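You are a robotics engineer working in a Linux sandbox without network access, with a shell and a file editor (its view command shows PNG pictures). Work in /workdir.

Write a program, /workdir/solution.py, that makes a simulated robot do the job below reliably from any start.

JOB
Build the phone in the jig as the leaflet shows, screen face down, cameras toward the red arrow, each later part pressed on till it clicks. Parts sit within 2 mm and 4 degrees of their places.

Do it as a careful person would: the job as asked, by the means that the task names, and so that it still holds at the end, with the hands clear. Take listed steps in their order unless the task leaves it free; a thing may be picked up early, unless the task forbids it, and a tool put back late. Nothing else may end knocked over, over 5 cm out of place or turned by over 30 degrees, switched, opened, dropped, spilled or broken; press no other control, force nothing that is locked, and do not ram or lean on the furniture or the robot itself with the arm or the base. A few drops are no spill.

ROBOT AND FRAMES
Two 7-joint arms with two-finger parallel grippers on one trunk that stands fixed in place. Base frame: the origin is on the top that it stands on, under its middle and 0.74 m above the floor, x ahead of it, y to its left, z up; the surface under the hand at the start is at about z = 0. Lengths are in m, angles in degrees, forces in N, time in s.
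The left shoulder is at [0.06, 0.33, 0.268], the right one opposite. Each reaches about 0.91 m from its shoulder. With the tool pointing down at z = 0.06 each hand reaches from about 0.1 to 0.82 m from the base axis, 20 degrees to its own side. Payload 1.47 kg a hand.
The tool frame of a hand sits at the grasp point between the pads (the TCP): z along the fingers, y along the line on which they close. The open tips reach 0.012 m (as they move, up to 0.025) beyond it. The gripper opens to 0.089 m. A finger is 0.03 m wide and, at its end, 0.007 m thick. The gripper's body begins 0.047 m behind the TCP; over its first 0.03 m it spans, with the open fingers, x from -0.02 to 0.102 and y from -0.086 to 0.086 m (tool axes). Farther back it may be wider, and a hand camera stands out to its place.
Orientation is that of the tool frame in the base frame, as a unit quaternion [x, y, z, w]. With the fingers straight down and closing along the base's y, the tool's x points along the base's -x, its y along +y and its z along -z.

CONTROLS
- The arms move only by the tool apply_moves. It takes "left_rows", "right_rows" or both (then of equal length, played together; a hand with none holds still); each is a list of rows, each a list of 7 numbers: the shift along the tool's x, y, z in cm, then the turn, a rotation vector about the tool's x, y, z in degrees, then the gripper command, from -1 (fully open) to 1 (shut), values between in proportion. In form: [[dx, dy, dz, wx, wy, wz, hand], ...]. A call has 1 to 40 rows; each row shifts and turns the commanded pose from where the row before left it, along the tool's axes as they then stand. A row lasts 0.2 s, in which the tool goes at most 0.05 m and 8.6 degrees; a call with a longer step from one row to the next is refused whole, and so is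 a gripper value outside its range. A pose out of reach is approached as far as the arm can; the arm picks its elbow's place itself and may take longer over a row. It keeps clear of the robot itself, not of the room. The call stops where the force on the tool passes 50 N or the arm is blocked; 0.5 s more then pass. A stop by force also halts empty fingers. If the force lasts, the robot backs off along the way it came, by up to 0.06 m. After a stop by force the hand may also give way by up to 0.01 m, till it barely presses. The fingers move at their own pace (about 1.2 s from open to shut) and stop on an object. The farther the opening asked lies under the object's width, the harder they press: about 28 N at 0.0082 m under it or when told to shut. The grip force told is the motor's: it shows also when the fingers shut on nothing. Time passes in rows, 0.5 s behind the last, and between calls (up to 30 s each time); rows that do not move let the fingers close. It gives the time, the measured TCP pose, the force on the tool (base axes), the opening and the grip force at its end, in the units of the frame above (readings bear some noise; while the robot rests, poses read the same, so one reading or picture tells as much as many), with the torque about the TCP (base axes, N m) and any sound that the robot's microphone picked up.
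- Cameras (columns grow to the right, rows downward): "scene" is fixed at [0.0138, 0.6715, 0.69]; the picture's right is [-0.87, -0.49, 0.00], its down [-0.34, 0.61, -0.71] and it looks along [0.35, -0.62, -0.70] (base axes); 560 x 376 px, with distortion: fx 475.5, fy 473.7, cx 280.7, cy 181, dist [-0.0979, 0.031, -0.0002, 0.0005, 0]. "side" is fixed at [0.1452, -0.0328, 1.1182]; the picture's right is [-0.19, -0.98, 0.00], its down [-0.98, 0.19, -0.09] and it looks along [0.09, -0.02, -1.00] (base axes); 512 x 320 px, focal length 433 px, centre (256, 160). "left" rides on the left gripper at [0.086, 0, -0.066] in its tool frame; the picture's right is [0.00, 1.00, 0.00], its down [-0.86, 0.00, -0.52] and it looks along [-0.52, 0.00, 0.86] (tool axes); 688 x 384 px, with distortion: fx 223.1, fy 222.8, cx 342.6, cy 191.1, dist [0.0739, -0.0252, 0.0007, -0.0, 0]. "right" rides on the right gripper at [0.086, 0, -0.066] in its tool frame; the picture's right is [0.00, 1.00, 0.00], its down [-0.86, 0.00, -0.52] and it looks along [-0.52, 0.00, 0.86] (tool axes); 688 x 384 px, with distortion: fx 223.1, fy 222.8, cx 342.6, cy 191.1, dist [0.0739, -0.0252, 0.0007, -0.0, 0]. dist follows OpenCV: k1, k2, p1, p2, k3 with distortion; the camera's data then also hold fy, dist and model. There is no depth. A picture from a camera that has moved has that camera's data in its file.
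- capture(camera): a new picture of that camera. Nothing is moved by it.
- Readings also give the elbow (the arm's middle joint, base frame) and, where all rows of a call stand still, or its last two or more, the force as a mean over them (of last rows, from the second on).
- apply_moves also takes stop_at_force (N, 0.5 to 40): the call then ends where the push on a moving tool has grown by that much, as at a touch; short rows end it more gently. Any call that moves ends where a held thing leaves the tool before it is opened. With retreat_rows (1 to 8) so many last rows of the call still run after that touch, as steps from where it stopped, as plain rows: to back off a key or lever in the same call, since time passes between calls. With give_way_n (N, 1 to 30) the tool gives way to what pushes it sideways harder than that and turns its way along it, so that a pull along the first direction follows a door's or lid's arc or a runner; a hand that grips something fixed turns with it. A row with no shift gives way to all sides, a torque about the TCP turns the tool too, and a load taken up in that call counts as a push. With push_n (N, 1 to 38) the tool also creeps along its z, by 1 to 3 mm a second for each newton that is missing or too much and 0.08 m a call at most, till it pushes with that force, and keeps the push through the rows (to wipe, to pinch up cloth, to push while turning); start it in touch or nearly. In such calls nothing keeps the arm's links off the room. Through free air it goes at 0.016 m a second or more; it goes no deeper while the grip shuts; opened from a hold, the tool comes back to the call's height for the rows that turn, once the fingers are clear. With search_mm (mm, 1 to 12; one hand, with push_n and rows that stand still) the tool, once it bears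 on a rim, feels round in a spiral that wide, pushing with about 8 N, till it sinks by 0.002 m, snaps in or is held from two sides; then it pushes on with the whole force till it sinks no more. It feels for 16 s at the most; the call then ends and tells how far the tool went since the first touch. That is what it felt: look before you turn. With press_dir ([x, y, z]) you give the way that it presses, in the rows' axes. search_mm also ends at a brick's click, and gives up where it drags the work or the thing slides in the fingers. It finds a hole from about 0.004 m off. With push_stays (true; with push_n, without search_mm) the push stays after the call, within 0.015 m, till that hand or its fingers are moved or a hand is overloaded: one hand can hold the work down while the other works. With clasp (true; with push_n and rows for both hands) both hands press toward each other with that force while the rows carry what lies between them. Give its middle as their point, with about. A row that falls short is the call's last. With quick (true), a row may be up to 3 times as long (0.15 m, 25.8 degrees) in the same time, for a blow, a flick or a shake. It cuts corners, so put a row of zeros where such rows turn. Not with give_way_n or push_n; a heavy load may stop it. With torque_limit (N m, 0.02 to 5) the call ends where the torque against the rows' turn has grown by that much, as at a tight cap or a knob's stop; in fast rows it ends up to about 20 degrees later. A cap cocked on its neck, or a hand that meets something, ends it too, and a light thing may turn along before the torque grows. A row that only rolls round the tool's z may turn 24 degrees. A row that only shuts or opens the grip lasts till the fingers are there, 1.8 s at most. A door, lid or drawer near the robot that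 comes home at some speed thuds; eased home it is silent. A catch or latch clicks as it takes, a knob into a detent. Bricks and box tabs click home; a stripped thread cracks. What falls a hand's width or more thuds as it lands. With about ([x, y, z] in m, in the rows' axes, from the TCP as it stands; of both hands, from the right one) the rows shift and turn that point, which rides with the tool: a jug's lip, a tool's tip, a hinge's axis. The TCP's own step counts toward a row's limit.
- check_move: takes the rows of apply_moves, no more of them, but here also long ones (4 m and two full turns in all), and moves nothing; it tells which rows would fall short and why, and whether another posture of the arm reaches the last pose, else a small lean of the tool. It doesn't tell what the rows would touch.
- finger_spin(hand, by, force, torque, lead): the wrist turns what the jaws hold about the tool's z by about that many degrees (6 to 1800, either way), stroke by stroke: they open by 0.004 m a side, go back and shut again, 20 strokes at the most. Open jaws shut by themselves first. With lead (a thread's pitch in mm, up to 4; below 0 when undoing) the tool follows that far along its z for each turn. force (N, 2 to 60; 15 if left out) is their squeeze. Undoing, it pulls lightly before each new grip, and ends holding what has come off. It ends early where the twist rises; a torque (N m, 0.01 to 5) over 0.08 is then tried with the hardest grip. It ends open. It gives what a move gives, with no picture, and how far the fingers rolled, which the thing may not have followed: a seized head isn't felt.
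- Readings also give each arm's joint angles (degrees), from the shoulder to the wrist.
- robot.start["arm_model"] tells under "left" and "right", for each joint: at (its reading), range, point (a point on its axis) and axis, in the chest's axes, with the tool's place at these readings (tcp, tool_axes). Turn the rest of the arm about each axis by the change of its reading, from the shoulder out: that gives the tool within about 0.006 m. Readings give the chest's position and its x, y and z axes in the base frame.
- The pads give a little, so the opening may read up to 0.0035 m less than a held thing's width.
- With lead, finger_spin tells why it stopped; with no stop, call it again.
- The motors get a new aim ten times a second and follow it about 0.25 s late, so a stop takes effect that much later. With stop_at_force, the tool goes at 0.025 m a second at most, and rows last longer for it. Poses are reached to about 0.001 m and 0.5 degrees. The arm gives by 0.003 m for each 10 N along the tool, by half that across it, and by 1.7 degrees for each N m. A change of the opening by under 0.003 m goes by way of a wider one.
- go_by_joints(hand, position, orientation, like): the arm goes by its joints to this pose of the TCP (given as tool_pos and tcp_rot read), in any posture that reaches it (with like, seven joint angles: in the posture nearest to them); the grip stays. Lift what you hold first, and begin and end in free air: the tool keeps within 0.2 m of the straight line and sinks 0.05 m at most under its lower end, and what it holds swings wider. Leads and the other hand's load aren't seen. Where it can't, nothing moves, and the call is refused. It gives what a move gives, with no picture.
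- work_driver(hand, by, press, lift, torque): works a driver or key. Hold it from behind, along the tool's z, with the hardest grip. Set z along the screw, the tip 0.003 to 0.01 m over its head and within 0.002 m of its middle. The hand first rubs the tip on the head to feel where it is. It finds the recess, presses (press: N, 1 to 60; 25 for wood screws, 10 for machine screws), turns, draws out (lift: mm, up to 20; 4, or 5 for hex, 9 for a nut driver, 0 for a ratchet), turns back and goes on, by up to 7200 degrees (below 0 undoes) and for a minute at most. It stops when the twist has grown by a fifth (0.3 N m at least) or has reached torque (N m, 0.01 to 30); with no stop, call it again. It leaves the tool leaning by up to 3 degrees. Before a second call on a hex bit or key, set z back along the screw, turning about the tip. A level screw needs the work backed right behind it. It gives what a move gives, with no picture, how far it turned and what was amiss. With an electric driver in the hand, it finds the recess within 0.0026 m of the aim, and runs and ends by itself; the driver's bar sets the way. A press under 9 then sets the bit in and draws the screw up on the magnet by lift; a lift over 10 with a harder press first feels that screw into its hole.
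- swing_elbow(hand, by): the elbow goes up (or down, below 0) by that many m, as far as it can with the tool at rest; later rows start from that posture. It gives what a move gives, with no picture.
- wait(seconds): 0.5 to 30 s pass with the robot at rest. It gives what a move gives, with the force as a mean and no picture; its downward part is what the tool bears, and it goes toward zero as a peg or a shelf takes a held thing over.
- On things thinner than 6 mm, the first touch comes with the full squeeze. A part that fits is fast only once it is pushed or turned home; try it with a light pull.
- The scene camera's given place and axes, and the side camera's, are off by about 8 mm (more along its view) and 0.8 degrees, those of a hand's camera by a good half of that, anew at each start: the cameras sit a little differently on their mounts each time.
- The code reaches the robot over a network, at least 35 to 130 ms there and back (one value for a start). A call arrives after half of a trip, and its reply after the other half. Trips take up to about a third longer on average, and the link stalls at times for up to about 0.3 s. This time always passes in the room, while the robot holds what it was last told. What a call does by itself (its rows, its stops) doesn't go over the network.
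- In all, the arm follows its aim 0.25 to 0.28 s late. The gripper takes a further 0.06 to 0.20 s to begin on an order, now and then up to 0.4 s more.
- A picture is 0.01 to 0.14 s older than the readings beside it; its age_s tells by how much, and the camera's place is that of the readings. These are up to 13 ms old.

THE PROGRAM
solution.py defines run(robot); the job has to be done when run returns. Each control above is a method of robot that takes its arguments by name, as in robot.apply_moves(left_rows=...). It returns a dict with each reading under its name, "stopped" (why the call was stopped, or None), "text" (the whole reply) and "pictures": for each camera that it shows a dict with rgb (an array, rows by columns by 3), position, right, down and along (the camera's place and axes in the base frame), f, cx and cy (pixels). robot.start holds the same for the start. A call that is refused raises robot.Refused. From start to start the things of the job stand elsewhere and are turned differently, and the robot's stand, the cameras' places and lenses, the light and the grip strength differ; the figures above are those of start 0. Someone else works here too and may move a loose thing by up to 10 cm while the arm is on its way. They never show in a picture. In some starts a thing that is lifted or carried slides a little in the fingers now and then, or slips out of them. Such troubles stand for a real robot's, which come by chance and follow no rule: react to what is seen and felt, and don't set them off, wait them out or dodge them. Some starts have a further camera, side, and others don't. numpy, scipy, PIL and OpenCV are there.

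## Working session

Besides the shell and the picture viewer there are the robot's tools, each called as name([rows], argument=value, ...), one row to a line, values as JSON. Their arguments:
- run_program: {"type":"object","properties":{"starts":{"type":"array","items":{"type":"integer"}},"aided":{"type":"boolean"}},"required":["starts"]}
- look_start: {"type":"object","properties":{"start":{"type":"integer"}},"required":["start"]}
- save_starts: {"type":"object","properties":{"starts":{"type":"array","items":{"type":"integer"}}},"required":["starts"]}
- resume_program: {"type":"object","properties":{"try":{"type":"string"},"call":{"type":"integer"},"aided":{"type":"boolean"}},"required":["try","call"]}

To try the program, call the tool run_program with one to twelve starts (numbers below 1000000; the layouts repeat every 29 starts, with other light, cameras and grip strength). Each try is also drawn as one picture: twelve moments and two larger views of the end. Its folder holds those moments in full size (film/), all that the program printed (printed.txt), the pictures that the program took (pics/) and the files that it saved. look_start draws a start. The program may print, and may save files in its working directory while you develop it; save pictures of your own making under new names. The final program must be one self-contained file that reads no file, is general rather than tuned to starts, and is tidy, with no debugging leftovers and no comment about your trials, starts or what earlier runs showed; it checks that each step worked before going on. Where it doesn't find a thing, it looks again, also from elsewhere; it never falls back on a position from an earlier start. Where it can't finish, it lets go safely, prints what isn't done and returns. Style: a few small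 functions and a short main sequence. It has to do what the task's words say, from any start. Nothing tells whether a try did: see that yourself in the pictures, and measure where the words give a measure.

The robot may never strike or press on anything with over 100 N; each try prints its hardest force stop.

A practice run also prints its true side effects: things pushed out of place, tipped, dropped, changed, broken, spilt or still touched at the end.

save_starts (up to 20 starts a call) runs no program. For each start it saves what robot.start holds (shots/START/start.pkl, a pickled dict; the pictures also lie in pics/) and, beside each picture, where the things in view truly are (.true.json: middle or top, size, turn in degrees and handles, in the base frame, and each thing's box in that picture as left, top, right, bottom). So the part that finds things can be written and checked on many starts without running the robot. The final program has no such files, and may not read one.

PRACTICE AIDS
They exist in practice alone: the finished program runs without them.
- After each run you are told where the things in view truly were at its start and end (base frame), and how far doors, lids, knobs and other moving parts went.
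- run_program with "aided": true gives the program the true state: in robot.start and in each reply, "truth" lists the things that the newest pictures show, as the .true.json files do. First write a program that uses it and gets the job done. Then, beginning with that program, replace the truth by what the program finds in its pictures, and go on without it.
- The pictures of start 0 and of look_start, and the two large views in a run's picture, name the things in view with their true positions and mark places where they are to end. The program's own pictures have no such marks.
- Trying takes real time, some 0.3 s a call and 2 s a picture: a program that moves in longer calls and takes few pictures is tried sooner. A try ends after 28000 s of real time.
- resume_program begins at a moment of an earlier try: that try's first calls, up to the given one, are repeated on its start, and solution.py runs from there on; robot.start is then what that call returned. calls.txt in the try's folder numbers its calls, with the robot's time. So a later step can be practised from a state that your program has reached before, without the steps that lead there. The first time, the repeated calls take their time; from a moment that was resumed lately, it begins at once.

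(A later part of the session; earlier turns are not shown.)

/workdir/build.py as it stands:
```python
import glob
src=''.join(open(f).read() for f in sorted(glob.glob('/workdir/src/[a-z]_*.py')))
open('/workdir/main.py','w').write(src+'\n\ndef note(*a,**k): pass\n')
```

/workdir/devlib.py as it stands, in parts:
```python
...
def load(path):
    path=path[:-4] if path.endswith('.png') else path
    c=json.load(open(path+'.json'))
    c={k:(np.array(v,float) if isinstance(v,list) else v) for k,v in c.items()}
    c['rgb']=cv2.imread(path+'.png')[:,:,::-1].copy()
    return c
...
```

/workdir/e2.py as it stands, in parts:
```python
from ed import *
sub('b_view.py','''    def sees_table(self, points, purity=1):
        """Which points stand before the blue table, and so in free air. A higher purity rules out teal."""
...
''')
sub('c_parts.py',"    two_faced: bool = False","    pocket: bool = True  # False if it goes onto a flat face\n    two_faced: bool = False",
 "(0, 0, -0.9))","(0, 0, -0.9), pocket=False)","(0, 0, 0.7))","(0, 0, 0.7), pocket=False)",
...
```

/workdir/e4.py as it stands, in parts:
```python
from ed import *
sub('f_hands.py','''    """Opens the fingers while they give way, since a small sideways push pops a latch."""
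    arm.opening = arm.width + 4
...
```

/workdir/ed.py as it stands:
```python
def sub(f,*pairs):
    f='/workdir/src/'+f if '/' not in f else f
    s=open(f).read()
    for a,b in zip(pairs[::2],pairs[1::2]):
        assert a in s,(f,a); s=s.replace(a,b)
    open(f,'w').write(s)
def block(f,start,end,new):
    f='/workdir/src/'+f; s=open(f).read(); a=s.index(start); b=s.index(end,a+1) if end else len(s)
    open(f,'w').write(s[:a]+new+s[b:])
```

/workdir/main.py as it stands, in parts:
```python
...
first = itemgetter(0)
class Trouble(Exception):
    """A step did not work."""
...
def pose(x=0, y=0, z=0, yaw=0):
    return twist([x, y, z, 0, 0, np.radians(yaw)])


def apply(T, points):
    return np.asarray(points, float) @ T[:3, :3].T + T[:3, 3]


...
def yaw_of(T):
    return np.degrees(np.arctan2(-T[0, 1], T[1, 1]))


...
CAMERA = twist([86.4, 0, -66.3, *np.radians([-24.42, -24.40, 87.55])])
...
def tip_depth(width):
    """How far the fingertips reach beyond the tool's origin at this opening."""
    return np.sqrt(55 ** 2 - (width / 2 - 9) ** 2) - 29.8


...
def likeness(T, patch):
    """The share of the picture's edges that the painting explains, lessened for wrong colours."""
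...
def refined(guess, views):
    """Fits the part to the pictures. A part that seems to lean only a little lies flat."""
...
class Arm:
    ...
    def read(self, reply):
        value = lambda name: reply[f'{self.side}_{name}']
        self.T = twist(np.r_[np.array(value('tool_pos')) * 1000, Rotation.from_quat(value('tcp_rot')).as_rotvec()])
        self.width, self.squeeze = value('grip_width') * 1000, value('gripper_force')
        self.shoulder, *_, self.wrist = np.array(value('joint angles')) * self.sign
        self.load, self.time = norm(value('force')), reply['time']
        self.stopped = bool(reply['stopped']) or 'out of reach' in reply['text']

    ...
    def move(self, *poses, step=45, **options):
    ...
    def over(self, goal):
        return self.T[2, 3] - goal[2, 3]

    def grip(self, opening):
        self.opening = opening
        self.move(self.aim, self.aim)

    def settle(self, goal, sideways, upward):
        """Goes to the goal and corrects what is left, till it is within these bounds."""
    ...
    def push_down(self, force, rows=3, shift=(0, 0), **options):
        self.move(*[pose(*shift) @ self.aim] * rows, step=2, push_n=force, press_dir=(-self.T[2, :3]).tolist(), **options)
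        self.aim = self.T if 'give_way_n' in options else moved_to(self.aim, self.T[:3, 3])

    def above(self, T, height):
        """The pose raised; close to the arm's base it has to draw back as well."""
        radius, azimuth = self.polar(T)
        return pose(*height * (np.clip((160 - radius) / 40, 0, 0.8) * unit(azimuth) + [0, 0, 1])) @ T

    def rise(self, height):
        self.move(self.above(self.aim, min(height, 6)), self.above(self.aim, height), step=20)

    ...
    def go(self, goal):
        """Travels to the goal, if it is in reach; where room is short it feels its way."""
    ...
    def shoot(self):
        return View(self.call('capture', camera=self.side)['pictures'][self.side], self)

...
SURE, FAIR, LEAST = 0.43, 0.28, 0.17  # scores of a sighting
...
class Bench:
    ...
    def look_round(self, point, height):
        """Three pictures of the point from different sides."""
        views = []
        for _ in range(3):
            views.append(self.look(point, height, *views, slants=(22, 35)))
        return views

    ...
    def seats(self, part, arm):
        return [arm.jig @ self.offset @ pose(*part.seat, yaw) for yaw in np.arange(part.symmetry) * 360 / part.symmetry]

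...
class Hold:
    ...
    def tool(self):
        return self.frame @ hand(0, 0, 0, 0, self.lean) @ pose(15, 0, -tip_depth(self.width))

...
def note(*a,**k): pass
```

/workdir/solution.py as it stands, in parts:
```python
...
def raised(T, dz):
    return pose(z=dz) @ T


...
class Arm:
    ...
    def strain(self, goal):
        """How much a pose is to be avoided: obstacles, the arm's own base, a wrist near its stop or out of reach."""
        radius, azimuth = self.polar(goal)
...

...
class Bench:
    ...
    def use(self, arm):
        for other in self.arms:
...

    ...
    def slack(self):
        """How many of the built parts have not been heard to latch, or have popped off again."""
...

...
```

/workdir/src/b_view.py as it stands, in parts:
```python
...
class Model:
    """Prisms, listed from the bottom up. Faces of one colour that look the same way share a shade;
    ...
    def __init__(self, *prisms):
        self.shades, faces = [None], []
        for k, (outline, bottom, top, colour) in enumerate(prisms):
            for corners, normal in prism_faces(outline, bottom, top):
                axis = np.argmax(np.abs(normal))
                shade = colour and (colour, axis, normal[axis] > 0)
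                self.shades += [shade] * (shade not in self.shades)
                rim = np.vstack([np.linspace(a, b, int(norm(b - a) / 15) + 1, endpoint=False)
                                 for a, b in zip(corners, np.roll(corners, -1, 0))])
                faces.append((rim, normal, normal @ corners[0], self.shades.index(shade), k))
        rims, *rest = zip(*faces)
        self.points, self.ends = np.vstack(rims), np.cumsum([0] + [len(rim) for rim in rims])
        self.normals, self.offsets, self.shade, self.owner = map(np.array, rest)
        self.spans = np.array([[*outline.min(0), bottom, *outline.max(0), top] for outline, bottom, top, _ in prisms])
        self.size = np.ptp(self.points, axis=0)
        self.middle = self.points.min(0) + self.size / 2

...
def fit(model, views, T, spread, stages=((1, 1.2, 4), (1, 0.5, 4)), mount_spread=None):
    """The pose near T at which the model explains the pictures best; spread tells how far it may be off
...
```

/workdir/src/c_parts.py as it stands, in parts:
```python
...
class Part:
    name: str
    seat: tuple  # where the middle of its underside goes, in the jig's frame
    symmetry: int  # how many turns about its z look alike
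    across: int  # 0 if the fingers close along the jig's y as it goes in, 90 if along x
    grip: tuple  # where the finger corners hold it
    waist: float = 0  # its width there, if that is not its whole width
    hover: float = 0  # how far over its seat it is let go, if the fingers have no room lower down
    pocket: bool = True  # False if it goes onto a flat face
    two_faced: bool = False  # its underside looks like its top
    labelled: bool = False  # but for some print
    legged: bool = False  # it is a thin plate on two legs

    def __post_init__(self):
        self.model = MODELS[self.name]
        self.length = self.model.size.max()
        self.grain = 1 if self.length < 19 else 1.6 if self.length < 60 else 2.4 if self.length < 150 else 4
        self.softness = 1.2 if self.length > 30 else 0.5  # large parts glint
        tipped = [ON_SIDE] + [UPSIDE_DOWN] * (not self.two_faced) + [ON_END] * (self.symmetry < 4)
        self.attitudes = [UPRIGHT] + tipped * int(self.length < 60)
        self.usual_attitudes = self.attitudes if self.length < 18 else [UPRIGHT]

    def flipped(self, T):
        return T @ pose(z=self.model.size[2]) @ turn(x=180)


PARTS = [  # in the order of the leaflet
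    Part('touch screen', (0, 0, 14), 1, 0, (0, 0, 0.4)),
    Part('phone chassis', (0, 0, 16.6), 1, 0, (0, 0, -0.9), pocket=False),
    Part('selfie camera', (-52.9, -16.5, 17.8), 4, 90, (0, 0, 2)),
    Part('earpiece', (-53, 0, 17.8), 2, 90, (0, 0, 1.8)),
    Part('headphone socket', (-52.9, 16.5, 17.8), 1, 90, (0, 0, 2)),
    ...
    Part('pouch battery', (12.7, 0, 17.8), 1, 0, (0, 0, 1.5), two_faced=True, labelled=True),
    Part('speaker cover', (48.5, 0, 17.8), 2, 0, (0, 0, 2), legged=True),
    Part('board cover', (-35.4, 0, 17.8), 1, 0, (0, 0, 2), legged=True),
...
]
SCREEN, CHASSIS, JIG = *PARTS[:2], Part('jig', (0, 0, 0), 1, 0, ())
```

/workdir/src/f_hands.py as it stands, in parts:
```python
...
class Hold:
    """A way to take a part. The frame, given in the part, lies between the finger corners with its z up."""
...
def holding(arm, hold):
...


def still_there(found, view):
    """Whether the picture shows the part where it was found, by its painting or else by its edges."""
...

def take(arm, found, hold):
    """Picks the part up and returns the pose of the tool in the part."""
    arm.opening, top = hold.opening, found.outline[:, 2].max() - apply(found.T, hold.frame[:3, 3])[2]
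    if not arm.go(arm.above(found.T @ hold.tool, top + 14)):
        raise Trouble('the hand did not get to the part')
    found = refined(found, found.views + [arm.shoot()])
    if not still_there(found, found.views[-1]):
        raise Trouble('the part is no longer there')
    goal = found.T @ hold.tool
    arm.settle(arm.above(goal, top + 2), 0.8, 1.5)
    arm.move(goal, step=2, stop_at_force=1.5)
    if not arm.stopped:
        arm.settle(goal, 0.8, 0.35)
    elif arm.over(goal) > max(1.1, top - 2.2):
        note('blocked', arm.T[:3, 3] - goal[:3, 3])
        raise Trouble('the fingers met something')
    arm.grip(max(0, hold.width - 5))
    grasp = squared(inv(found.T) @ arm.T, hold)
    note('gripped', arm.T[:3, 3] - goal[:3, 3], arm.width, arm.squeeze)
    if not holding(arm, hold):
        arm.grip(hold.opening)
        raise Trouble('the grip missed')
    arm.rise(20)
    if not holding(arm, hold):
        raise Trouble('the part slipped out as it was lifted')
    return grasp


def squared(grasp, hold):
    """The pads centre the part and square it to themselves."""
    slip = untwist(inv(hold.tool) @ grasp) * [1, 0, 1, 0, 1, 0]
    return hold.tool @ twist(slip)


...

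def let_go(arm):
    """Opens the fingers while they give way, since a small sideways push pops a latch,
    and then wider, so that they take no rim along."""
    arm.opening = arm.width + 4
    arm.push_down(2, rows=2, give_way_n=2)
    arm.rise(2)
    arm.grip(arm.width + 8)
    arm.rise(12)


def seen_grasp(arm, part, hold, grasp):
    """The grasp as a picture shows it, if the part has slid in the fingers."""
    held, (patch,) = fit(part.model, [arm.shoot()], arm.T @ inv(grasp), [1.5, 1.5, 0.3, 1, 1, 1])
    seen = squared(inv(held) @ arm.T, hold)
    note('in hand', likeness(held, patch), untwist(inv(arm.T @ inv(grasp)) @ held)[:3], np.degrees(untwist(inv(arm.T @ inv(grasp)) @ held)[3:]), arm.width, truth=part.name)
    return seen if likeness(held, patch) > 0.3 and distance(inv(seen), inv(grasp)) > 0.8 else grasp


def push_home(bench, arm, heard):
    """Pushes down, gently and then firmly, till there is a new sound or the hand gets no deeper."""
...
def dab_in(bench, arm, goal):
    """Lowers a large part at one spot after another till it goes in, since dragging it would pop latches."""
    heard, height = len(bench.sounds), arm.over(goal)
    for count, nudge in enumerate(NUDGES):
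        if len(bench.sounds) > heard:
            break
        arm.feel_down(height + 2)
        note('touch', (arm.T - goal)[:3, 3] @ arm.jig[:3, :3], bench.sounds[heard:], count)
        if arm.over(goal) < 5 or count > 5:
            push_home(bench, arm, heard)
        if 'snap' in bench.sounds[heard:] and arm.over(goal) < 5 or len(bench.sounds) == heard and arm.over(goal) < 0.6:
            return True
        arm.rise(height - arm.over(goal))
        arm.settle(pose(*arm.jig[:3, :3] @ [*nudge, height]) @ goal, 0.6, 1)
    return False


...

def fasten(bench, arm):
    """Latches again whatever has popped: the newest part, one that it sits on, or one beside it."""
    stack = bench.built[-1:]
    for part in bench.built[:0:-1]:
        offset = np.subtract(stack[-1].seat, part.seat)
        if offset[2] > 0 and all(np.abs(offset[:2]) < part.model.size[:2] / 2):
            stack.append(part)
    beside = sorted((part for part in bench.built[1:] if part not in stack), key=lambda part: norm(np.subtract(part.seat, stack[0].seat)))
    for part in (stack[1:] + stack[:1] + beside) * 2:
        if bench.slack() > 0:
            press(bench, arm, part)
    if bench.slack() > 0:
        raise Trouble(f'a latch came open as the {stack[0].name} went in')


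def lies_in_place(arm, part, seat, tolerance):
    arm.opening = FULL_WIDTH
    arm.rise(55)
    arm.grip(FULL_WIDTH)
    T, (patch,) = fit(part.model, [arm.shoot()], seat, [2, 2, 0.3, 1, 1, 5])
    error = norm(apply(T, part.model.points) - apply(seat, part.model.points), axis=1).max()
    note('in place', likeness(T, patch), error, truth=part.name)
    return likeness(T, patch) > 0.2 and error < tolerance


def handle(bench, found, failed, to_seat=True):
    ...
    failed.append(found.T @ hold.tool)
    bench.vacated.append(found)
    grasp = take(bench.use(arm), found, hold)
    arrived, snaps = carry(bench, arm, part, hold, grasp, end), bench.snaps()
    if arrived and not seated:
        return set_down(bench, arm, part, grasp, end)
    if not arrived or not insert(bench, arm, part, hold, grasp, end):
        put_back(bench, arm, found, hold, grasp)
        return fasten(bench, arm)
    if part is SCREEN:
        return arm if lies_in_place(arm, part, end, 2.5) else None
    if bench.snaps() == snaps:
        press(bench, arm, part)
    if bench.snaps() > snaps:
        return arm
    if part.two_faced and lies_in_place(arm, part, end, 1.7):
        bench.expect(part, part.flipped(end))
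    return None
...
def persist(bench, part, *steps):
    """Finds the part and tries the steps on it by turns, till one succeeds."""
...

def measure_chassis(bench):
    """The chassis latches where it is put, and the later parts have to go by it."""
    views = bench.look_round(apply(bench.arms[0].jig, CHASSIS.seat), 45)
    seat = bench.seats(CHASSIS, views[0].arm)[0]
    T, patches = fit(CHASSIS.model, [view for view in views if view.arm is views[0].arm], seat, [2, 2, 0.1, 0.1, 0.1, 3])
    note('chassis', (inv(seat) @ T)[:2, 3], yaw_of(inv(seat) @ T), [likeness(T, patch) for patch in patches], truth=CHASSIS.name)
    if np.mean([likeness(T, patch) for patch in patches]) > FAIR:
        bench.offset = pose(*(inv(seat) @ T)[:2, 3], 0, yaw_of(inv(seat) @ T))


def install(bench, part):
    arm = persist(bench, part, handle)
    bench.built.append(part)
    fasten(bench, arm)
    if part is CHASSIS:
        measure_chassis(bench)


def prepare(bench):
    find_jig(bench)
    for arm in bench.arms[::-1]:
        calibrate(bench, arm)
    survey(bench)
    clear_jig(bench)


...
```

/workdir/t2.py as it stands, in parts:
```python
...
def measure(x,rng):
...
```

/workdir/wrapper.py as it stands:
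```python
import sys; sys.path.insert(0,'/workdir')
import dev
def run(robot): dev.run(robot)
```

```bash
cd /workdir && export OMP_NUM_THREADS=1 OPENBLAS_NUM_THREADS=1 && cp -r src src_bak_034 && python - <<'EOF'
from ed import *
sub('b_view.py',"        self.shades, faces = [None], []\n","        self.prisms, self.shades, faces = prisms, [None], []\n")
sub('c_parts.py',
"    two_faced: bool = False  # its underside","    leeway: float = 0  # how far it may latch from its seat, if nothing guides it and the back shell has to fit over it\n    two_faced: bool = False  # its underside",
"(0, 0, -0.9), pocket=False)","(0, 0, -0.9), pocket=False, leeway=0.8)",
"(48.5, 0, 17.8), 2, 0, (0, 0, 2), legged=True)","(48.3, 0, 17.8), 2, 0, (0, 0, 2), leeway=1.2, legged=True)",
"SCREEN, CHASSIS, JIG = *PARTS[:2], Part('jig', (0, 0, 0), 1, 0, ())\n",
"""SCREEN, CHASSIS, SHELL, JIG = PARTS[0], PARTS[1], PARTS[-2], Part('jig', (0, 0, 0), 1, 0, ())


def assembly(parts):
    \"\"\"One model of the parts as they sit together, in the frame of the first.\"\"\"
    shifts = [np.subtract(part.seat, parts[0].seat) for part in parts]
    return Model(*[(outline + (x, y), bottom + z, top + z, colour)
                   for part, (x, y, z) in zip(parts, shifts) for outline, bottom, top, colour in part.model.prisms])

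""")
block('f_hands.py','def take(','def squared(','''def close_on(arm, T, hold, top):
    """Lowers the fingers round the part at T, which stands out over them by top, and returns the pose of the tool in it."""
    goal = T @ hold.tool
    arm.settle(arm.above(goal, top + 2), 0.8, 1.5)
    arm.move(goal, step=2, stop_at_force=1.5)
    if not arm.stopped:
        arm.settle(goal, 0.8, 0.35)
    elif arm.over(goal) > max(1.1, top - 2.2):
        note('blocked', arm.T[:3, 3] - goal[:3, 3])
        raise Trouble('the fingers met something')
    arm.grip(max(0, hold.width - 5))
    note('gripped', arm.T[:3, 3] - goal[:3, 3], arm.width, arm.squeeze)
    if not holding(arm, hold):
        arm.grip(hold.opening)
        raise Trouble('the grip missed')
    return squared(inv(T) @ arm.T, hold)


def take(arm, found, hold):
    """Picks the part up and returns the pose of the tool in the part."""
    arm.opening, top = hold.opening, found.outline[:, 2].max() - apply(found.T, hold.frame[:3, 3])[2]
    if not arm.go(arm.above(found.T @ hold.tool, top + 14)):
        raise Trouble('the hand did not get to the part')
    found = refined(found, found.views + [arm.shoot()])
    if not still_there(found, found.views[-1]):
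        raise Trouble('the part is no longer there')
    grasp = close_on(arm, found.T, hold, top)
    arm.rise(20)
    if not holding(arm, hold):
        raise Trouble('the part slipped out as it was lifted')
    return grasp


''')
block('f_hands.py','def let_go(','def seen_grasp(','''def let_go(arm, part):
    """Opens the fingers while they give way, since a small sideways push pops a latch,
    and then wider, so that they take no rim along."""
    arm.opening = arm.width + (8 if part.length > 50 else 4)
    arm.push_down(2, rows=2, give_way_n=2)
    arm.rise(2)
    arm.grip(arm.width + 8)
    arm.rise(12)


''')
sub('f_hands.py',"    let_go(arm)\n","    let_go(arm, part)\n",
"if arm.over(goal) < 5 or count > 5:","if arm.over(goal) < 6.3 or count > 5:",
"if 'snap' in bench.sounds[heard:] and arm.over(goal) < 5 or len(bench.sounds) == heard and arm.over(goal) < 0.6:",
"if 'snap' in bench.sounds[heard:] or len(bench.sounds) == heard and arm.over(goal) < 0.6:",
"        return fasten(bench, arm)\n","        fasten(bench, arm)\n        return true_up(bench)\n")
block('f_hands.py','def measure_chassis(','def prepare(','''def install(bench, part):
    pops = bench.sounds.count('pop')
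    arm = persist(bench, part, handle)
    bench.built.append(part)
    fasten(bench, arm)
    if part.leeway or bench.sounds.count('pop') > pops:
        true_up(bench)


''')
sub('f_hands.py','def lies_in_place(','''def measure(bench, part):
    """How a built part lies from its seat, or None if the pictures do not show it."""
    views = bench.look_round(bench.seats(part, bench.arms[0])[0][:3, 3], 45 if part is CHASSIS else 30)
    model, seat = assembly(bench.built[1:] if part is CHASSIS else [part]), bench.seats(part, views[0].arm)[0]
    T, patches = fit(model, [view for view in views if view.arm is views[0].arm], seat, [2, 2, 0.1, 0.1, 0.1, 3])
    note('measured', part.name, (inv(seat) @ T)[:2, 3], yaw_of(inv(seat) @ T), [likeness(T, patch) for patch in patches], views[0].arm.side, truth=part.name)
    if np.mean([likeness(T, patch) for patch in patches]) < LEAST:
        return None
    return pose(*(inv(seat) @ T)[:2, 3], 0, yaw_of(inv(seat) @ T))


def reseat(bench, part, error):
    """Takes hold of a built part with the fingertips flat along its sides, and shifts it onto its seat."""
    frames = [pose(12.7, 0, 0.1, yaw) if part is CHASSIS else pose(*part.grip, yaw) for yaw in (0, 180)]
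    options = [(arm, Hold(frame, part.model.size[1], 0), bench.seats(part, arm)[0]) for arm, frame in product(bench.arms, frames)]
    ...


def lies_in_place(''')
EOF
grep -n "def tool" -A2 src/f_hands.py
```

```text
16:    def tool(self):
17-        return self.frame @ hand(0, 0, 0, 0, self.lean) @ pose(15, 0, -tip_depth(self.width))
18-
```

```bash
cd /workdir && export OMP_NUM_THREADS=1 OPENBLAS_NUM_THREADS=1 && python - <<'EOF'
from ed import *
block('f_hands.py','def measure(bench','def lies_in_place(','''def misplacement(bench, part):
    """How a built part lies from its seat, as far as the pictures show it."""
    views = bench.look_round(bench.seats(part, bench.arms[0])[0][:3, 3], 45 if part is CHASSIS else 30)
    model, seat = assembly(bench.built[1:] if part is CHASSIS else [part]), bench.seats(part, views[0].arm)[0]
    T, patches = fit(model, [view for view in views if view.arm is views[0].arm], seat, [2, 2, 0.1, 0.1, 0.1, 3])
    note('measured', part.name, (inv(seat) @ T)[:2, 3], yaw_of(inv(seat) @ T), [likeness(T, patch) for patch in patches], views[0].arm.side, truth=part.name)
    seen = np.mean([likeness(T, patch) for patch in patches]) > LEAST
    return pose(*(inv(seat) @ T)[:2, 3], 0, yaw_of(inv(seat) @ T)) if seen else pose()


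def reseat(bench, part, error):
    """Takes hold of a built part with the fingertips flat along its sides, and shifts it onto its seat."""
    level = max(part.grip[2], 0.1)
    options = [(arm, Hold(pose(0, 0, level, yaw) @ pose(15), part.model.size[1], 0), bench.seats(part, arm)[0])
               for arm, yaw in product(bench.arms, (0, 180))]
    arm, hold, seat = min(options, key=lambda option: option[0].strain(option[2] @ option[1].tool) + option[0].parked)
    bench.use(arm).opening = hold.opening
    if arm.go(raised(seat @ error @ hold.tool, 22)):
        with suppress(Trouble):
            arm.settle(raised(seat @ close_on(arm, seat @ error, hold, part.model.size[2] - level), 0.4), 0.35, 1)
            note('shifted', (arm.T - seat @ hold.tool)[:3, 3] @ arm.jig[:3, :3], yaw_of(arm.T) - yaw_of(seat @ hold.tool), arm.load, bench.slack(), bench.sounds.count('pop'))
            push_home(bench, arm, len(bench.sounds))
            let_go(arm, part)
        arm.rise(12)
    fasten(bench, arm)


def was_askew(bench, part):
    """Measures a built part and, if it lies too far off, seats it anew."""
    if part is CHASSIS:
        bench.offset = pose()
    error = misplacement(bench, part)
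    askew = np.abs(apply(error, part.model.points) - part.model.points).max() > part.leeway
    if askew:
        reseat(bench, part, error)
    elif part is CHASSIS:
        bench.offset = error
    return askew


def true_up(bench):
    """Parts with no pocket latch wherever they lie, but the back shell only fits over them if they lie true."""
    for _ in range(4):
        if SHELL in bench.built or not any(was_askew(bench, part) for part in bench.built if part.leeway):
            break


''')
EOF
python build.py && cat > x7.py <<'EOF'
# resume: cfg built[start] parts are in; true up, then go on
bench.built=PARTS[:cfg['built']]; bench.sounds[:]=['snap']*(cfg['built']-1); bench.offset=pose()
for a in bench.arms:
    a.aim=a.T; a.opening=a.width; a.parked=a.T[2,3]>290
if cfg.get('look',1): true_up(bench)
for p in PARTS[cfg['built']:cfg['upto']]:
    install(bench,p); note('== built',p.name)
EOF
cp solution.py sol_034.py; cp wrapper.py solution.py; echo '{"exp":"x7.py","limit":4000,"attempts":4,"state":"034_start92/state_0.pkl","built":2,"upto":2}' > cfg.json; sed -n '278,284p' runs/034_start92/calls.txt | cut -c1-150
```

```text
278 458.3 s capture
279 458.5 s check_move
280 462.1 s apply_moves
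281 462.2 s capture
282 462.9 s check_move
283 469.4 s apply_moves
284 469.6 s check_move
```

resume_program(try="034_start92", call=280, aided=true)

```text
start 92: the program ran to its end; ended at 594 s after 118 calls; force stops 0; side effects: none; picture: runs/035_start92/film.png
truly, at the start (base frame, m): touch screen middle [0.263, -0.092, 0.014], turned -99.0 degrees; phone chassis middle [0.352, -0.106, 0.015], turned -99.0 degrees; headphone socket middle [0.271, 0.35, 0.016], turned -88.0 degrees; earpiece middle [0.232, 0.123, 0.002], turned 160.0 degrees; port board middle [0.332, 0.237, 0.015], turned -88.0 degrees; loudspeaker middle [0.357, 0.441, 0.002], turned -33.0 degrees; vibration motor middle [0.25, 0.157, 0.002], turned -153.0 degrees; mainboard middle [0.245, -0.208, 0.015], turned -99.0 degrees; wide camera middle [0.454, 0.341, 0.008], turned -65.0 degrees; zoom camera middle [0.418, 0.172, 0.002], turned -118.0 degrees; chip shield middle [0.388, 0.239, 0.015], turned -88.0 degrees; card reader middle [0.439, 0.357, 0.015], turned -88.0 degrees; pouch battery middle [0.334, -0.222, 0.016], turned -99.0 degrees; board cover middle [0.277, -0.32, 0.004], turned 11.0 degrees; speaker cover middle [0.415, 0.082, 0.003], turned -140.0 degrees; back shell middle [0.469, -0.202, 0.011], turned 165.0 degrees
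truly, at the end (base frame, m): touch screen middle [0.313, 0.08, 0.015], turned -90.0 degrees; phone chassis middle [0.313, 0.08, 0.018], turned -88.0 degrees; headphone socket middle [0.271, 0.35, 0.016], turned -88.0 degrees; earpiece middle [0.232, 0.123, 0.002], turned 160.0 degrees; port board middle [0.332, 0.237, 0.015], turned -88.0 degrees; vibration motor middle [0.25, 0.157, 0.002], turned -153.0 degrees; mainboard middle [0.245, -0.208, 0.015], turned -99.0 degrees; wide camera middle [0.454, 0.341, 0.008], turned -65.0 degrees; zoom camera middle [0.418, 0.172, 0.002], turned -118.0 degrees; chip shield middle [0.388, 0.239, 0.015], turned -88.0 degrees; card reader middle [0.439, 0.357, 0.015], turned -88.0 degrees; pouch battery middle [0.334, -0.222, 0.016], turned -99.0 degrees; board cover middle [0.277, -0.32, 0.004], turned 11.0 degrees; speaker cover middle [0.415, 0.082, 0.003], turned -140.0 degrees; back shell middle [0.469, -0.202, 0.011], turned 165.0 degrees; camera bezel middle [0.442, 0.299, 0.015], turned -88.0 degrees
{'check_move': (16, 6), 'apply_moves': (90, 119), 'capture': (12, 15)} cpu 6 robot time 593.5
```

```bash
cd /workdir; cut -c1-170 runs/035_start92/log.txt
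```

```text
12/3 measured phone chassis [0.1 0.1] 1.57 [0.43 0.63 0.68] left T[313  80  18] y-88.0 t0 z[17 20]
29/3 gripped [-0.5 -1.0 1.5] 52.30 4.70
35/3 shifted [1.2 -0.2 2.0] 0.18 6.52 0 0
36/3 push 3 [0.0 0.0 0.0] 6.39 []
37/3 push 5 [0.7 0.1 -0.3] 8.75 []
51/6 measured phone chassis [-0.1 -0.0] 1.58 [0.70 0.50 0.69] left T[313  80  18] y-88.0 t0 z[17 20]
60/6 gripped [-0.6 0.4 1.5] 51.60 4.00
71/9 measured phone chassis [-0.3 0.1] 1.65 [0.71 0.47 0.70] left T[313  80  18] y-88.0 t0 z[17 20]
81/9 gripped [-0.6 -0.2 1.5] 51.70 4.80
86/9 shifted [0.1 -0.5 1.9] 0.50 7.34 0 0
87/9 push 3 [0.0 0.0 0.1] 5.17 []
88/9 push 5 [0.0 -0.1 -0.1] 7.18 []
102/12 measured phone chassis [-0.1 -0.1] 1.59 [0.54 0.46 0.72] left T[313  80  18] y-88.0 t0 z[17 20]
116/12 gripped [0.3 -0.4 1.6] 50.20 8.20
```

```bash
cd /workdir && export OMP_NUM_THREADS=1 OPENBLAS_NUM_THREADS=1 && cat > t68.py <<'EOF'
import pickle,sys,glob,re,rec,json,numpy as np
from main import *
def f(v,n=1): return ' '.join('%5.*f'%(n,x) for x in v)
L=rec.load('runs/'+sys.argv[1]+'/rec.pkl'); b=pickle.load(open('runs/'+json.load(open('cfg.json'))['state'],'rb'))
for rng in sys.argv[2:]:
    a0,a1=map(int,rng.split(':'))
    for j in range(a0,min(a1+1,len(L))):
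        nm,k,r=L[j]
        if nm!='apply_moves': continue
        h='left' if 'left_rows' in k else 'right'; a=[a for a in b.arms if a.side==h][0]; a.read(r); J=a.jig[:3,:3].T
        F=J@r[h+'_force']; M=J@r[h+'_torque']*1000; C=apply(inv(a.jig)@a.T,np.array([0,0,tip_depth(a.width)]))-CHASSIS.seat; Y=J@a.T[:3,1]; Y*=np.sign(Y[1])
        print(j,h[0],k.get('push_n','-'),k.get('stop_at_force','-'),'at',f(C),'yaw%5.1f'%-np.degrees(Y[0]),'F',f(F),'M',f(M,0),'w%.1f sq%.1f'%(a.width,a.squeeze),'stop'*bool(r['stopped']),''.join(w[0].upper() for w in re.findall('snap|pop',' '.join(re.findall('heard.*',r['text'])))))
EOF
python t68.py 035_start92 24:40 56:61
```

```text
24 l - - at   0.3  -0.9   0.8 yaw  1.6 F   0.2  -0.8   0.4 M   -20    -0    10 w62.0 sq0.0  
25 l - - at   0.4  -0.9   0.9 yaw  1.6 F  -0.1   0.1  -0.2 M     0   -20    20 w62.0 sq0.1  
26 l - - at   0.8   0.0   0.8 yaw  1.6 F  -0.1   0.3  -0.1 M    30   -50    20 w62.0 sq0.2  
27 l - - at   0.9   0.0   0.9 yaw  1.6 F   0.1  -1.3  -0.7 M   -20    20   -30 w62.0 sq0.0  
28 l - - at   0.9   0.0   0.9 yaw  1.6 F  -0.1   0.4  -0.3 M   -20   -30   -20 w62.0 sq0.0  
29 l - - at   1.2  -0.4   1.1 yaw  1.6 F  -0.4  -3.3   4.7 M    80    60    10 w52.3 sq4.7  
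30 l - - at   0.9  -0.8   1.7 yaw  0.2 F  -1.4  -1.2   0.1 M   -20   -20    60 w52.1 sq3.6  
31 l - - at   1.0  -0.7   1.8 yaw  0.2 F  -0.9  -2.2   0.7 M   -20    10    60 w51.2 sq3.2  
32 l - - at   1.1  -0.7   1.9 yaw  0.2 F  -0.3  -3.7  -0.0 M   -50   -10    30 w51.2 sq2.7  
33 l - - at   1.0  -0.7   1.9 yaw  0.2 F   0.1  -3.7   0.2 M   -50    10    40 w51.2 sq2.7  
34 l - - at   1.0  -0.7   1.9 yaw  0.2 F   0.7  -3.7   1.0 M   -50    10    50 w51.2 sq3.0  
35 l - - at   1.3  -0.2   1.5 yaw  0.2 F  -0.1  -5.5   3.5 M    -0    60    60 w51.2 sq3.1  
36 l 3 - at   1.3  -0.2   1.5 yaw  0.2 F   0.7  -5.8   2.6 M   -30    40    80 w51.2 sq3.2  
37 l 5 - at   1.1   0.5   1.2 yaw  0.2 F  -0.2  -5.5   6.8 M  -200   120    80 w51.2 sq2.6  
38 l 2 - at   1.3   0.8   0.7 yaw -0.3 F   0.6  -0.9   0.5 M     0   -20    10 w59.2 sq0.1  
39 l - - at   0.4   1.2   3.0 yaw -0.3 F   0.1   0.9   0.2 M     0   -10   -20 w59.2 sq0.1  
40 l - - at   0.3   1.2   4.8 yaw -0.3 F  -0.5   0.5   0.6 M   -20    30   -10 w67.4 sq0.1  
56 l - - at  -0.7  -0.3   6.4 yaw  1.5 F  -0.8  -0.0   0.1 M    -0    10    20 w62.3 sq0.0  
57 l - 1.5 at  -1.7   0.0   2.6 yaw  1.5 F   0.0  -0.6   0.5 M   -10    -0   -20 w62.3 sq0.1  
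58 l - - at  -1.6   0.0   2.7 yaw  1.5 F  -0.4   1.0   0.1 M    10     0   -20 w62.3 sq0.1  
59 l - - at  -0.7  -0.1   1.4 yaw  1.5 F   0.4  -0.3   0.7 M    30     0   -10 w62.3 sq0.1  
60 l - - at  -0.3  -0.6   1.0 yaw  1.5 F  -0.5  -2.6   3.2 M   100    20   -10 w51.6 sq4.0  
61 l - - at  -0.5  -0.7   3.0 yaw  1.5 F   0.6  -0.3  -0.1 M   -10   -30    30 w61.5 sq0.0  
```

```bash
cd /workdir && export OMP_NUM_THREADS=1 OPENBLAS_NUM_THREADS=1 && cp runs/034_start92/state_0.pkl runs/035_start92/ && cat > t69.py <<'EOF'
from off import *
b,V=load('035_start92',200); R=rec.load('runs/035_start92/rec.pkl')
for i,v in V.items():
    a=v.arm; T,(p,)=fit(JIG.model,[v],a.jig,[3,3,0.01,0.001,0.001,0.001])
    pic=R[i][2]['pictures']['left']
    print(i,'tool',v.tool[:3,3],'yaw %.0f'%yaw_of(v.tool),'jig err',(T-a.jig)[:2,3],'cam-tool',np.array(pic['position'])*1000-(v.tool@CAMERA)[:3,3],'%.2f'%likeness(T,p))
EOF
python t69.py
```

```text
3 tool [275.5  -1.8  90.2] yaw -150 jig err [-0.31  0.23] cam-tool [ 0.31  0.54 -0.87] 0.61
6 tool [226.4  44.4  89.7] yaw -120 jig err [-0.79  0.21] cam-tool [ 1.35  0.   -0.52] 0.59
12 tool [378.8  61.7  89.7] yaw -90 jig err [0.38 0.19] cam-tool [ 0.3   0.95 -0.59] 0.60
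45 tool [226.4  46.5  90.4] yaw -120 jig err [-0.74  0.14] cam-tool [ 0.79  0.76 -0.21] 0.58
48 tool [323.8   8.3  90.5] yaw -120 jig err [ 0.02 -0.02] cam-tool [ 0.54  0.44 -0.11] 0.60
51 tool [246.1 -28.3  89.6] yaw -180 jig err [-0.23 -0.34] cam-tool [ 0.51  0.54 -0.1 ] 0.60
65 tool [225.1  45.5  89. ] yaw -120 jig err [-0.63  0.52] cam-tool [ 0.83  0.34 -0.1 ] 0.60
68 tool [321.4   5.5  87.3] yaw -120 jig err [ 0.14 -0.22] cam-tool [ 0.73  0.75 -0.04] 0.60
71 tool [247.5 -29.2  89.9] yaw -180 jig err [-0.21 -0.29] cam-tool [ 0.49  0.97 -0.59] 0.60
96 tool [226.4  44.9  89.3] yaw -120 jig err [-0.59 -0.13] cam-tool [ 0.85  0.81 -0.16] 0.59
99 tool [277.8   1.3  89.2] yaw -150 jig err [ 0.26 -0.19] cam-tool [0.51 0.43 0.06] 0.62
102 tool [176.9  38.2  90. ] yaw 150 jig err [-0.9  -0.42] cam-tool [0.63 0.56 0.01] 0.64
```

```bash
cd /workdir && export OMP_NUM_THREADS=1 OPENBLAS_NUM_THREADS=1 && python - <<'EOF'
from ed import *
sub('f_hands.py','''    """Takes hold of a built part with the fingertips flat along its sides, and shifts it onto its seat."""
    level = max(part.grip[2], 0.1)
    options = [(arm, Hold(pose(0, 0, level, yaw) @ pose(15), part.model.size[1], 0), bench.seats(part, arm)[0])
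               for arm, yaw in product(bench.arms, (0, 180))]
''','''    """Takes a built part between the upright fingers, the chassis by its brackets, and shifts it onto its seat."""
    x, level, width = (3.5, 1.1, 50.1) if part is CHASSIS else (0, part.grip[2], part.model.size[1])
    options = [(arm, Hold(pose(x, 0, level, yaw) @ pose(15), width, 0), bench.seats(part, arm)[0]) for arm, yaw in product(bench.arms, (0, 180))]
''')
EOF
python build.py
```

```text
(no output)
```

resume_program(try="034_start92", call=280, aided=true)

```text
start 92: the program ran to its end; ended at 562 s after 93 calls; force stops 0; side effects: none; picture: runs/036_start92/film.png
truly, at the start (base frame, m): touch screen middle [0.263, -0.092, 0.014], turned -99.0 degrees; phone chassis middle [0.352, -0.106, 0.015], turned -99.0 degrees; headphone socket middle [0.271, 0.35, 0.016], turned -88.0 degrees; earpiece middle [0.232, 0.123, 0.002], turned 160.0 degrees; port board middle [0.332, 0.237, 0.015], turned -88.0 degrees; loudspeaker middle [0.357, 0.441, 0.002], turned -33.0 degrees; vibration motor middle [0.25, 0.157, 0.002], turned -153.0 degrees; mainboard middle [0.245, -0.208, 0.015], turned -99.0 degrees; wide camera middle [0.454, 0.341, 0.008], turned -65.0 degrees; zoom camera middle [0.418, 0.172, 0.002], turned -118.0 degrees; chip shield middle [0.388, 0.239, 0.015], turned -88.0 degrees; card reader middle [0.439, 0.357, 0.015], turned -88.0 degrees; pouch battery middle [0.334, -0.222, 0.016], turned -99.0 degrees; board cover middle [0.277, -0.32, 0.004], turned 11.0 degrees; speaker cover middle [0.415, 0.082, 0.003], turned -140.0 degrees; back shell middle [0.469, -0.202, 0.011], turned 165.0 degrees
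truly, at the end (base frame, m): touch screen middle [0.313, 0.08, 0.015], turned -90.0 degrees; phone chassis middle [0.313, 0.08, 0.018], turned -88.0 degrees; headphone socket middle [0.271, 0.35, 0.016], turned -88.0 degrees; earpiece middle [0.232, 0.123, 0.002], turned 160.0 degrees; port board middle [0.332, 0.237, 0.015], turned -88.0 degrees; vibration motor middle [0.25, 0.157, 0.002], turned -153.0 degrees; mainboard middle [0.245, -0.208, 0.015], turned -99.0 degrees; zoom camera middle [0.418, 0.172, 0.002], turned -118.0 degrees; pouch battery middle [0.334, -0.222, 0.016], turned -99.0 degrees; board cover middle [0.277, -0.32, 0.004], turned 11.0 degrees; speaker cover middle [0.415, 0.082, 0.003], turned -140.0 degrees; back shell middle [0.469, -0.202, 0.011], turned 165.0 degrees; large parts board middle [0.345, -0.146, 0.007], turned -99.0 degrees; small parts board middle [0.367, 0.296, 0.007], turned -88.0 degrees; leaflet middle [0.616, 0.089, 0.133], turned -90.0 degrees
{'check_move': (16, 7), 'apply_moves': (65, 82), 'capture': (12, 14)} cpu 5 robot time 561.9
```

```bash
cd /workdir; cut -c1-170 runs/036_start92/log.txt
```

```text
9/3 measured phone chassis [-0.3 -0.1] 1.62 [0.47 0.72 0.69] left T[313  80  18] y-88.0 t0 z[17 20]
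25/3 gripped [-0.3 -1.4 2.6] 45.20 0.20
36/6 measured phone chassis [-0.1 -0.3] 1.58 [0.71 0.45 0.56] left T[313  80  18] y-88.0 t0 z[17 20]
44/6 gripped [1.7 -1.2 2.5] 44.30 0.60
55/9 measured phone chassis [-0.2 -0.2] 1.54 [0.72 0.47 0.55] left T[313  80  18] y-88.0 t0 z[17 20]
62/9 gripped [1.2 -0.9 2.6] 44.80 0.00
73/12 measured phone chassis [-0.4 -0.4] 1.66 [0.72 0.43 0.55] left T[313  80  18] y-88.0 t0 z[17 20]
91/12 gripped [0.5 -1.7 2.6] 45.30 1.10
```

```bash
cd /workdir && export OMP_NUM_THREADS=1 OPENBLAS_NUM_THREADS=1 && python t68.py 036_start92 22:26 41:45 59:63 89:92; python - <<'EOF'
import rec
L=rec.load('/workdir/runs/036_start92/rec.pkl')
for j in (25,44): print(L[j][1], '\n'.join(l for l in L[j][2]['text'].split('\n') if not l.startswith(('right','chest','left_j','left_e','left j')))[:700])
EOF
```

```text
22 l - - at   3.1  -0.5   3.0 yaw  1.5 F   0.1  -0.4   0.2 M   -30    -0   -10 w56.9 sq0.0  
23 l - - at   3.1  -0.5   3.0 yaw  1.5 F   0.2  -0.8  -0.6 M     0     0   -10 w56.9 sq0.0  
24 l - - at   3.1  -0.5   3.0 yaw  1.5 F   0.0  -0.1  -0.1 M     0   -20    10 w56.9 sq0.0  
25 l - - at   4.7  -0.3   3.0 yaw  1.5 F   0.3  -0.9   4.1 M   -30    30    -0 w45.2 sq0.2  
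26 l - - at   4.8  -0.2   5.0 yaw  1.5 F  -0.1   0.6  -0.3 M   -10   -10   -10 w57.2 sq0.0  
41 l - - at   3.0  -0.2   5.0 yaw  1.5 F  -0.2  -0.4   0.3 M   -20    30   -20 w57.2 sq0.1  
42 l - 1.5 at   3.7   0.3   1.9 yaw  1.3 F   0.1  -0.9  -0.1 M    -0   -10    20 w57.2 sq0.1  
43 l - - at   3.7   0.4   2.0 yaw  1.3 F   1.1   1.0   0.1 M    20     0   -20 w57.2 sq0.1  
44 l - - at   4.6   1.5   2.8 yaw  1.5 F   0.3  -0.2   0.6 M     0     0   -40 w44.3 sq0.6 stop 
45 l - - at   4.6   1.5   4.6 yaw  1.5 F   0.2   0.2   0.0 M   -10   -20    10 w56.8 sq0.1  
59 l - - at   3.1  -0.4   5.8 yaw  1.5 F   0.4  -0.1   0.6 M    30   -10    20 w56.8 sq0.0  
60 l - 1.5 at   3.3  -0.2   2.3 yaw  1.5 F   0.2   0.4  -0.3 M     0   -30   -20 w56.8 sq0.2  
61 l - - at   3.4  -0.1   2.5 yaw  1.5 F   0.3  -0.4  -0.8 M   -20    20   -20 w56.8 sq0.0  
62 l - - at   4.2   1.0   3.0 yaw  1.5 F  -0.3   0.4   1.4 M    20    30    10 w44.8 sq0.0 stop 
63 l - - at   4.2   1.0   4.7 yaw  1.5 F  -0.6  -0.4  -0.8 M    10    10     0 w56.6 sq0.0  
89 l - - at   2.9  -0.0   1.7 yaw  1.6 F  -0.4   0.3   0.1 M   -10   -20   -30 w56.6 sq0.0  
90 l - - at   4.1  -0.3   2.8 yaw  1.6 F  -0.3  -0.0  -0.8 M   -30   -20    20 w56.6 sq0.0  
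91 l - - at   4.8   0.3   3.0 yaw  1.6 F  -0.7   0.4   4.8 M   -40    90    -0 w45.3 sq1.1  
92 l - - at   4.9   0.3   5.0 yaw  1.6 F  -0.1   0.9   0.9 M   -10    -0   -30 w56.9 sq0.0  
{'left_rows': [[0.0, 0.0, -0.0, 0.0, -0.0, 0.0, -0.015765765765765938], [0.0, 0.0, -0.0, 0.0, -0.0, 0.0, -0.015765765765765938]]} time: 491.3
left_tool_pos: [0.3127, 0.0754, 0.0431]
left_tcp_rot: [0.698, 0.716, -0.001, 0.003]
left_force: [-0.9, -0.3, 4.1]
left_mean force: [-0.73, -0.14, 3.58]
left_torque: [0.03, 0.03, 0.0]
left_grip_width: 0.0452
left_gripper_force: 0.2
{'left_rows': [[0.0, 0.0, 0.0, -0.0, -0.0, 0.0, -0.015765765765765938], [0.0, 0.0, 0.0, -0.0, -0.0, 0.0, -0.015765765765765938]]} time: 512.3
left_tool_pos: [0.3145, 0.0754, 0.043]
left_tcp_rot: [0.698, 0.716, 0.001, 0.0]
left_force: [-0.2, -0.3, 0.6]
left_mean force: [-0.46, 0.78, 3.06]
left_torque: [0.0, 0.0, -0.04]
left_grip_width: 0.0443
left_gripper_force: 0.6
stopped in row 2 (left hand): the held thing left the tool; the commanded pose is now the measured one
```

```bash
cd /workdir && export OMP_NUM_THREADS=1 OPENBLAS_NUM_THREADS=1 && cat > x8.py <<'EOF'
bench.built=PARTS[:2]; bench.sounds[:]=['snap']; bench.offset=pose()
for a in bench.arms:
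    a.aim=a.T; a.opening=a.width; a.parked=a.T[2,3]>290
arm=bench.arms[0]; seat=bench.seats(CHASSIS,arm)[0]; error=pose(0,0,0,1.58)
for lean,x,under,target in ((0,-11.7+15,1,0),(0,3.5+15,1,-1.2),(30,-7.8,1,0),(30,-7.8,5,1.2)):
    hold=Hold(pose(x,0,1.0),50.1,lean); arm.opening=55
    note('==',lean,x,under,target)
    goal=seat@error@hold.tool
    arm.go(raised(goal,15)); arm.settle(raised(goal,3),0.6,1); arm.move(goal,step=2,stop_at_force=1.5)
    arm.grip(50.1-under); note('grip',arm.width,arm.squeeze,arm.over(goal),bench.sounds)
    end=seat@pose(0,0,0,target)@hold.tool
    if arm.width>48:
        arm.move(end,end); note('turned',arm.width,arm.squeeze,arm.over(goal),yaw_of(arm.T)-yaw_of(end),bench.sounds)
        arm.settle(end,0.4,1); note('settled',(arm.T-end)[:3,3]@arm.jig[:3,:3],bench.sounds)
        push_home(bench,arm,len(bench.sounds))
    let_go(arm,CHASSIS); fasten(bench,arm)
    error=misplacement(bench,CHASSIS)
EOF
echo '{"exp":"x8.py","limit":4000,"attempts":4,"state":"034_start92/state_0.pkl","built":2,"upto":2}' > cfg.json
```

```text
(no output)
```

resume_program(try="034_start92", call=280, aided=true)

```text
start 92: the program ran to its end; ended at 600 s after 122 calls; force stops 0; side effects: none; picture: runs/037_start92/film.png
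truly, at the start (base frame, m): touch screen middle [0.263, -0.092, 0.014], turned -99.0 degrees; phone chassis middle [0.352, -0.106, 0.015], turned -99.0 degrees; headphone socket middle [0.271, 0.35, 0.016], turned -88.0 degrees; earpiece middle [0.232, 0.123, 0.002], turned 160.0 degrees; port board middle [0.332, 0.237, 0.015], turned -88.0 degrees; loudspeaker middle [0.357, 0.441, 0.002], turned -33.0 degrees; vibration motor middle [0.25, 0.157, 0.002], turned -153.0 degrees; mainboard middle [0.245, -0.208, 0.015], turned -99.0 degrees; wide camera middle [0.454, 0.341, 0.008], turned -65.0 degrees; zoom camera middle [0.418, 0.172, 0.002], turned -118.0 degrees; chip shield middle [0.388, 0.239, 0.015], turned -88.0 degrees; card reader middle [0.439, 0.357, 0.015], turned -88.0 degrees; pouch battery middle [0.334, -0.222, 0.016], turned -99.0 degrees; board cover middle [0.277, -0.32, 0.004], turned 11.0 degrees; speaker cover middle [0.415, 0.082, 0.003], turned -140.0 degrees; back shell middle [0.469, -0.202, 0.011], turned 165.0 degrees
truly, at the end (base frame, m): touch screen middle [0.313, 0.08, 0.015], turned -90.0 degrees; phone chassis middle [0.313, 0.08, 0.018], turned -88.0 degrees; headphone socket middle [0.271, 0.35, 0.016], turned -88.0 degrees; earpiece middle [0.232, 0.123, 0.002], turned 160.0 degrees; port board middle [0.332, 0.237, 0.015], turned -88.0 degrees; loudspeaker middle [0.357, 0.441, 0.002], turned -33.0 degrees; vibration motor middle [0.25, 0.157, 0.002], turned -153.0 degrees; mainboard middle [0.245, -0.208, 0.015], turned -99.0 degrees; zoom camera middle [0.418, 0.172, 0.002], turned -118.0 degrees; chip shield middle [0.388, 0.239, 0.015], turned -88.0 degrees; pouch battery middle [0.334, -0.222, 0.016], turned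 -99.0 degrees; board cover middle [0.277, -0.32, 0.004], turned 11.0 degrees; speaker cover middle [0.415, 0.082, 0.003], turned -140.0 degrees; back shell middle [0.469, -0.202, 0.011], turned 165.0 degrees; camera bezel middle [0.442, 0.299, 0.015], turned -88.0 degrees; large parts board middle [0.345, -0.146, 0.007], turned -99.0 degrees
{'check_move': (16, 5), 'apply_moves': (94, 135), 'capture': (12, 14)} cpu 5 robot time 599.4
```

```bash
cd /workdir; cut -c1-170 runs/037_start92/log.txt
```

```text
0/0 == 0 3.30 1 0
12/0 grip 50.20 1.20 0.49 [snap]
13/0 turned 49.60 1.10 0.69 -0.06 [snap]
20/0 settled [0.3 -0.3 0.5] [snap]
21/0 push 3 [0.0 0.2 -0.1] 3.59 []
22/0 push 5 [0.0 0.0 0.0] 5.24 []
35/3 measured phone chassis [-0.1 0.1] 1.61 [0.70 0.46 0.72] left T[313  80  18] y-88.0 t0 z[17 20]
35/3 == 0 18.50 1 -1.20
41/3 grip 49.60 0.60 0.69 [snap]
42/3 turned 49.30 0.70 1.39 0.08 [snap]
46/3 settled [0.2 -0.1 1.1] [snap]
47/3 push 3 [0.4 0.3 0.4] 4.35 []
48/3 push 5 [-0.4 0.0 -0.1] 5.22 []
61/6 measured phone chassis [-0.6 -0.5] 1.64 [0.72 0.47 0.54] left T[313  80  18] y-88.0 t0 z[17 20]
61/6 == 30 -7.80 1 0
68/6 grip 50.40 0.00 0.24 [snap]
69/6 turned 52.00 5.80 -0.46 1.40 [snap]
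80/6 settled [0.3 0.2 0.1] [snap]
81/6 push 3 [0.0 0.0 0.0] 3.71 []
82/6 push 5 [0.0 -0.1 -0.1] 6.92 []
95/9 measured phone chassis [0.0 -0.0] 1.57 [0.72 0.46 0.69] left T[313  80  18] y-88.0 t0 z[17 20]
95/9 == 30 -7.80 5 1.20
102/9 grip 49.80 13.10 0.64 [snap]
103/9 turned 49.80 13.60 0.64 0.04 [snap]
107/9 settled [-0.8 0.2 0.5] [snap]
108/9 push 3 [0.0 0.0 0.0] 3.96 []
109/9 push 5 [0.0 0.0 0.0] 6.87 []
122/12 measured phone chassis [0.5 -0.1] 1.58 [0.71 0.44 0.67] left T[313  80  18] y-88.0 t0 z[17 20]
```

```bash
cd /workdir && export OMP_NUM_THREADS=1 OPENBLAS_NUM_THREADS=1 && python - <<'EOF'
from ed import *
block('f_hands.py','def reseat(','def was_askew(','''def reseat(bench, part, error):
    """Grips a built part, the chassis by its brackets, pops its latch with a shove and latches it on its seat."""
    grip, width = ((-7.8, 0, 1), 50.1) if part is CHASSIS else (part.grip, part.model.size[1])
    options = [(arm, Hold(pose(*grip, yaw), width, 30, play=5), bench.seats(part, arm)[0]) for arm, yaw in product(bench.arms, (0, 180))]
    arm, hold, seat = min(options, key=lambda option: option[0].strain(option[2] @ option[1].tool) + option[0].parked)
    bench.use(arm).opening = hold.opening
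    if arm.go(raised(seat @ error @ hold.tool, 22)):
        with suppress(Trouble):
            grasp = close_on(arm, seat @ error, hold, part.model.size[2] - grip[2])
            for shove in (1.5, -2.5):
                if bench.slack() <= 0:
                    arm.move(seat @ error @ pose(y=shove) @ grasp, step=1)
                    note('shoved', shove, arm.load, arm.width, bench.sounds[-3:], bench.slack())
            arm.settle(raised(seat @ grasp, 0.8), 0.35, 1)
            note('shifted', (arm.T - seat @ grasp)[:3, 3] @ arm.jig[:3, :3], yaw_of(arm.T) - yaw_of(seat @ hold.tool), arm.load, arm.width, bench.slack())
            push_home(bench, arm, len(bench.sounds))
            let_go(arm, part)
        arm.rise(12)
    fasten(bench, arm)


''')
EOF
python build.py; echo '{"exp":"x7.py","limit":4000,"attempts":4,"state":"034_start92/state_0.pkl","built":2,"upto":2}' > cfg.json
```

```text
(no output)
```

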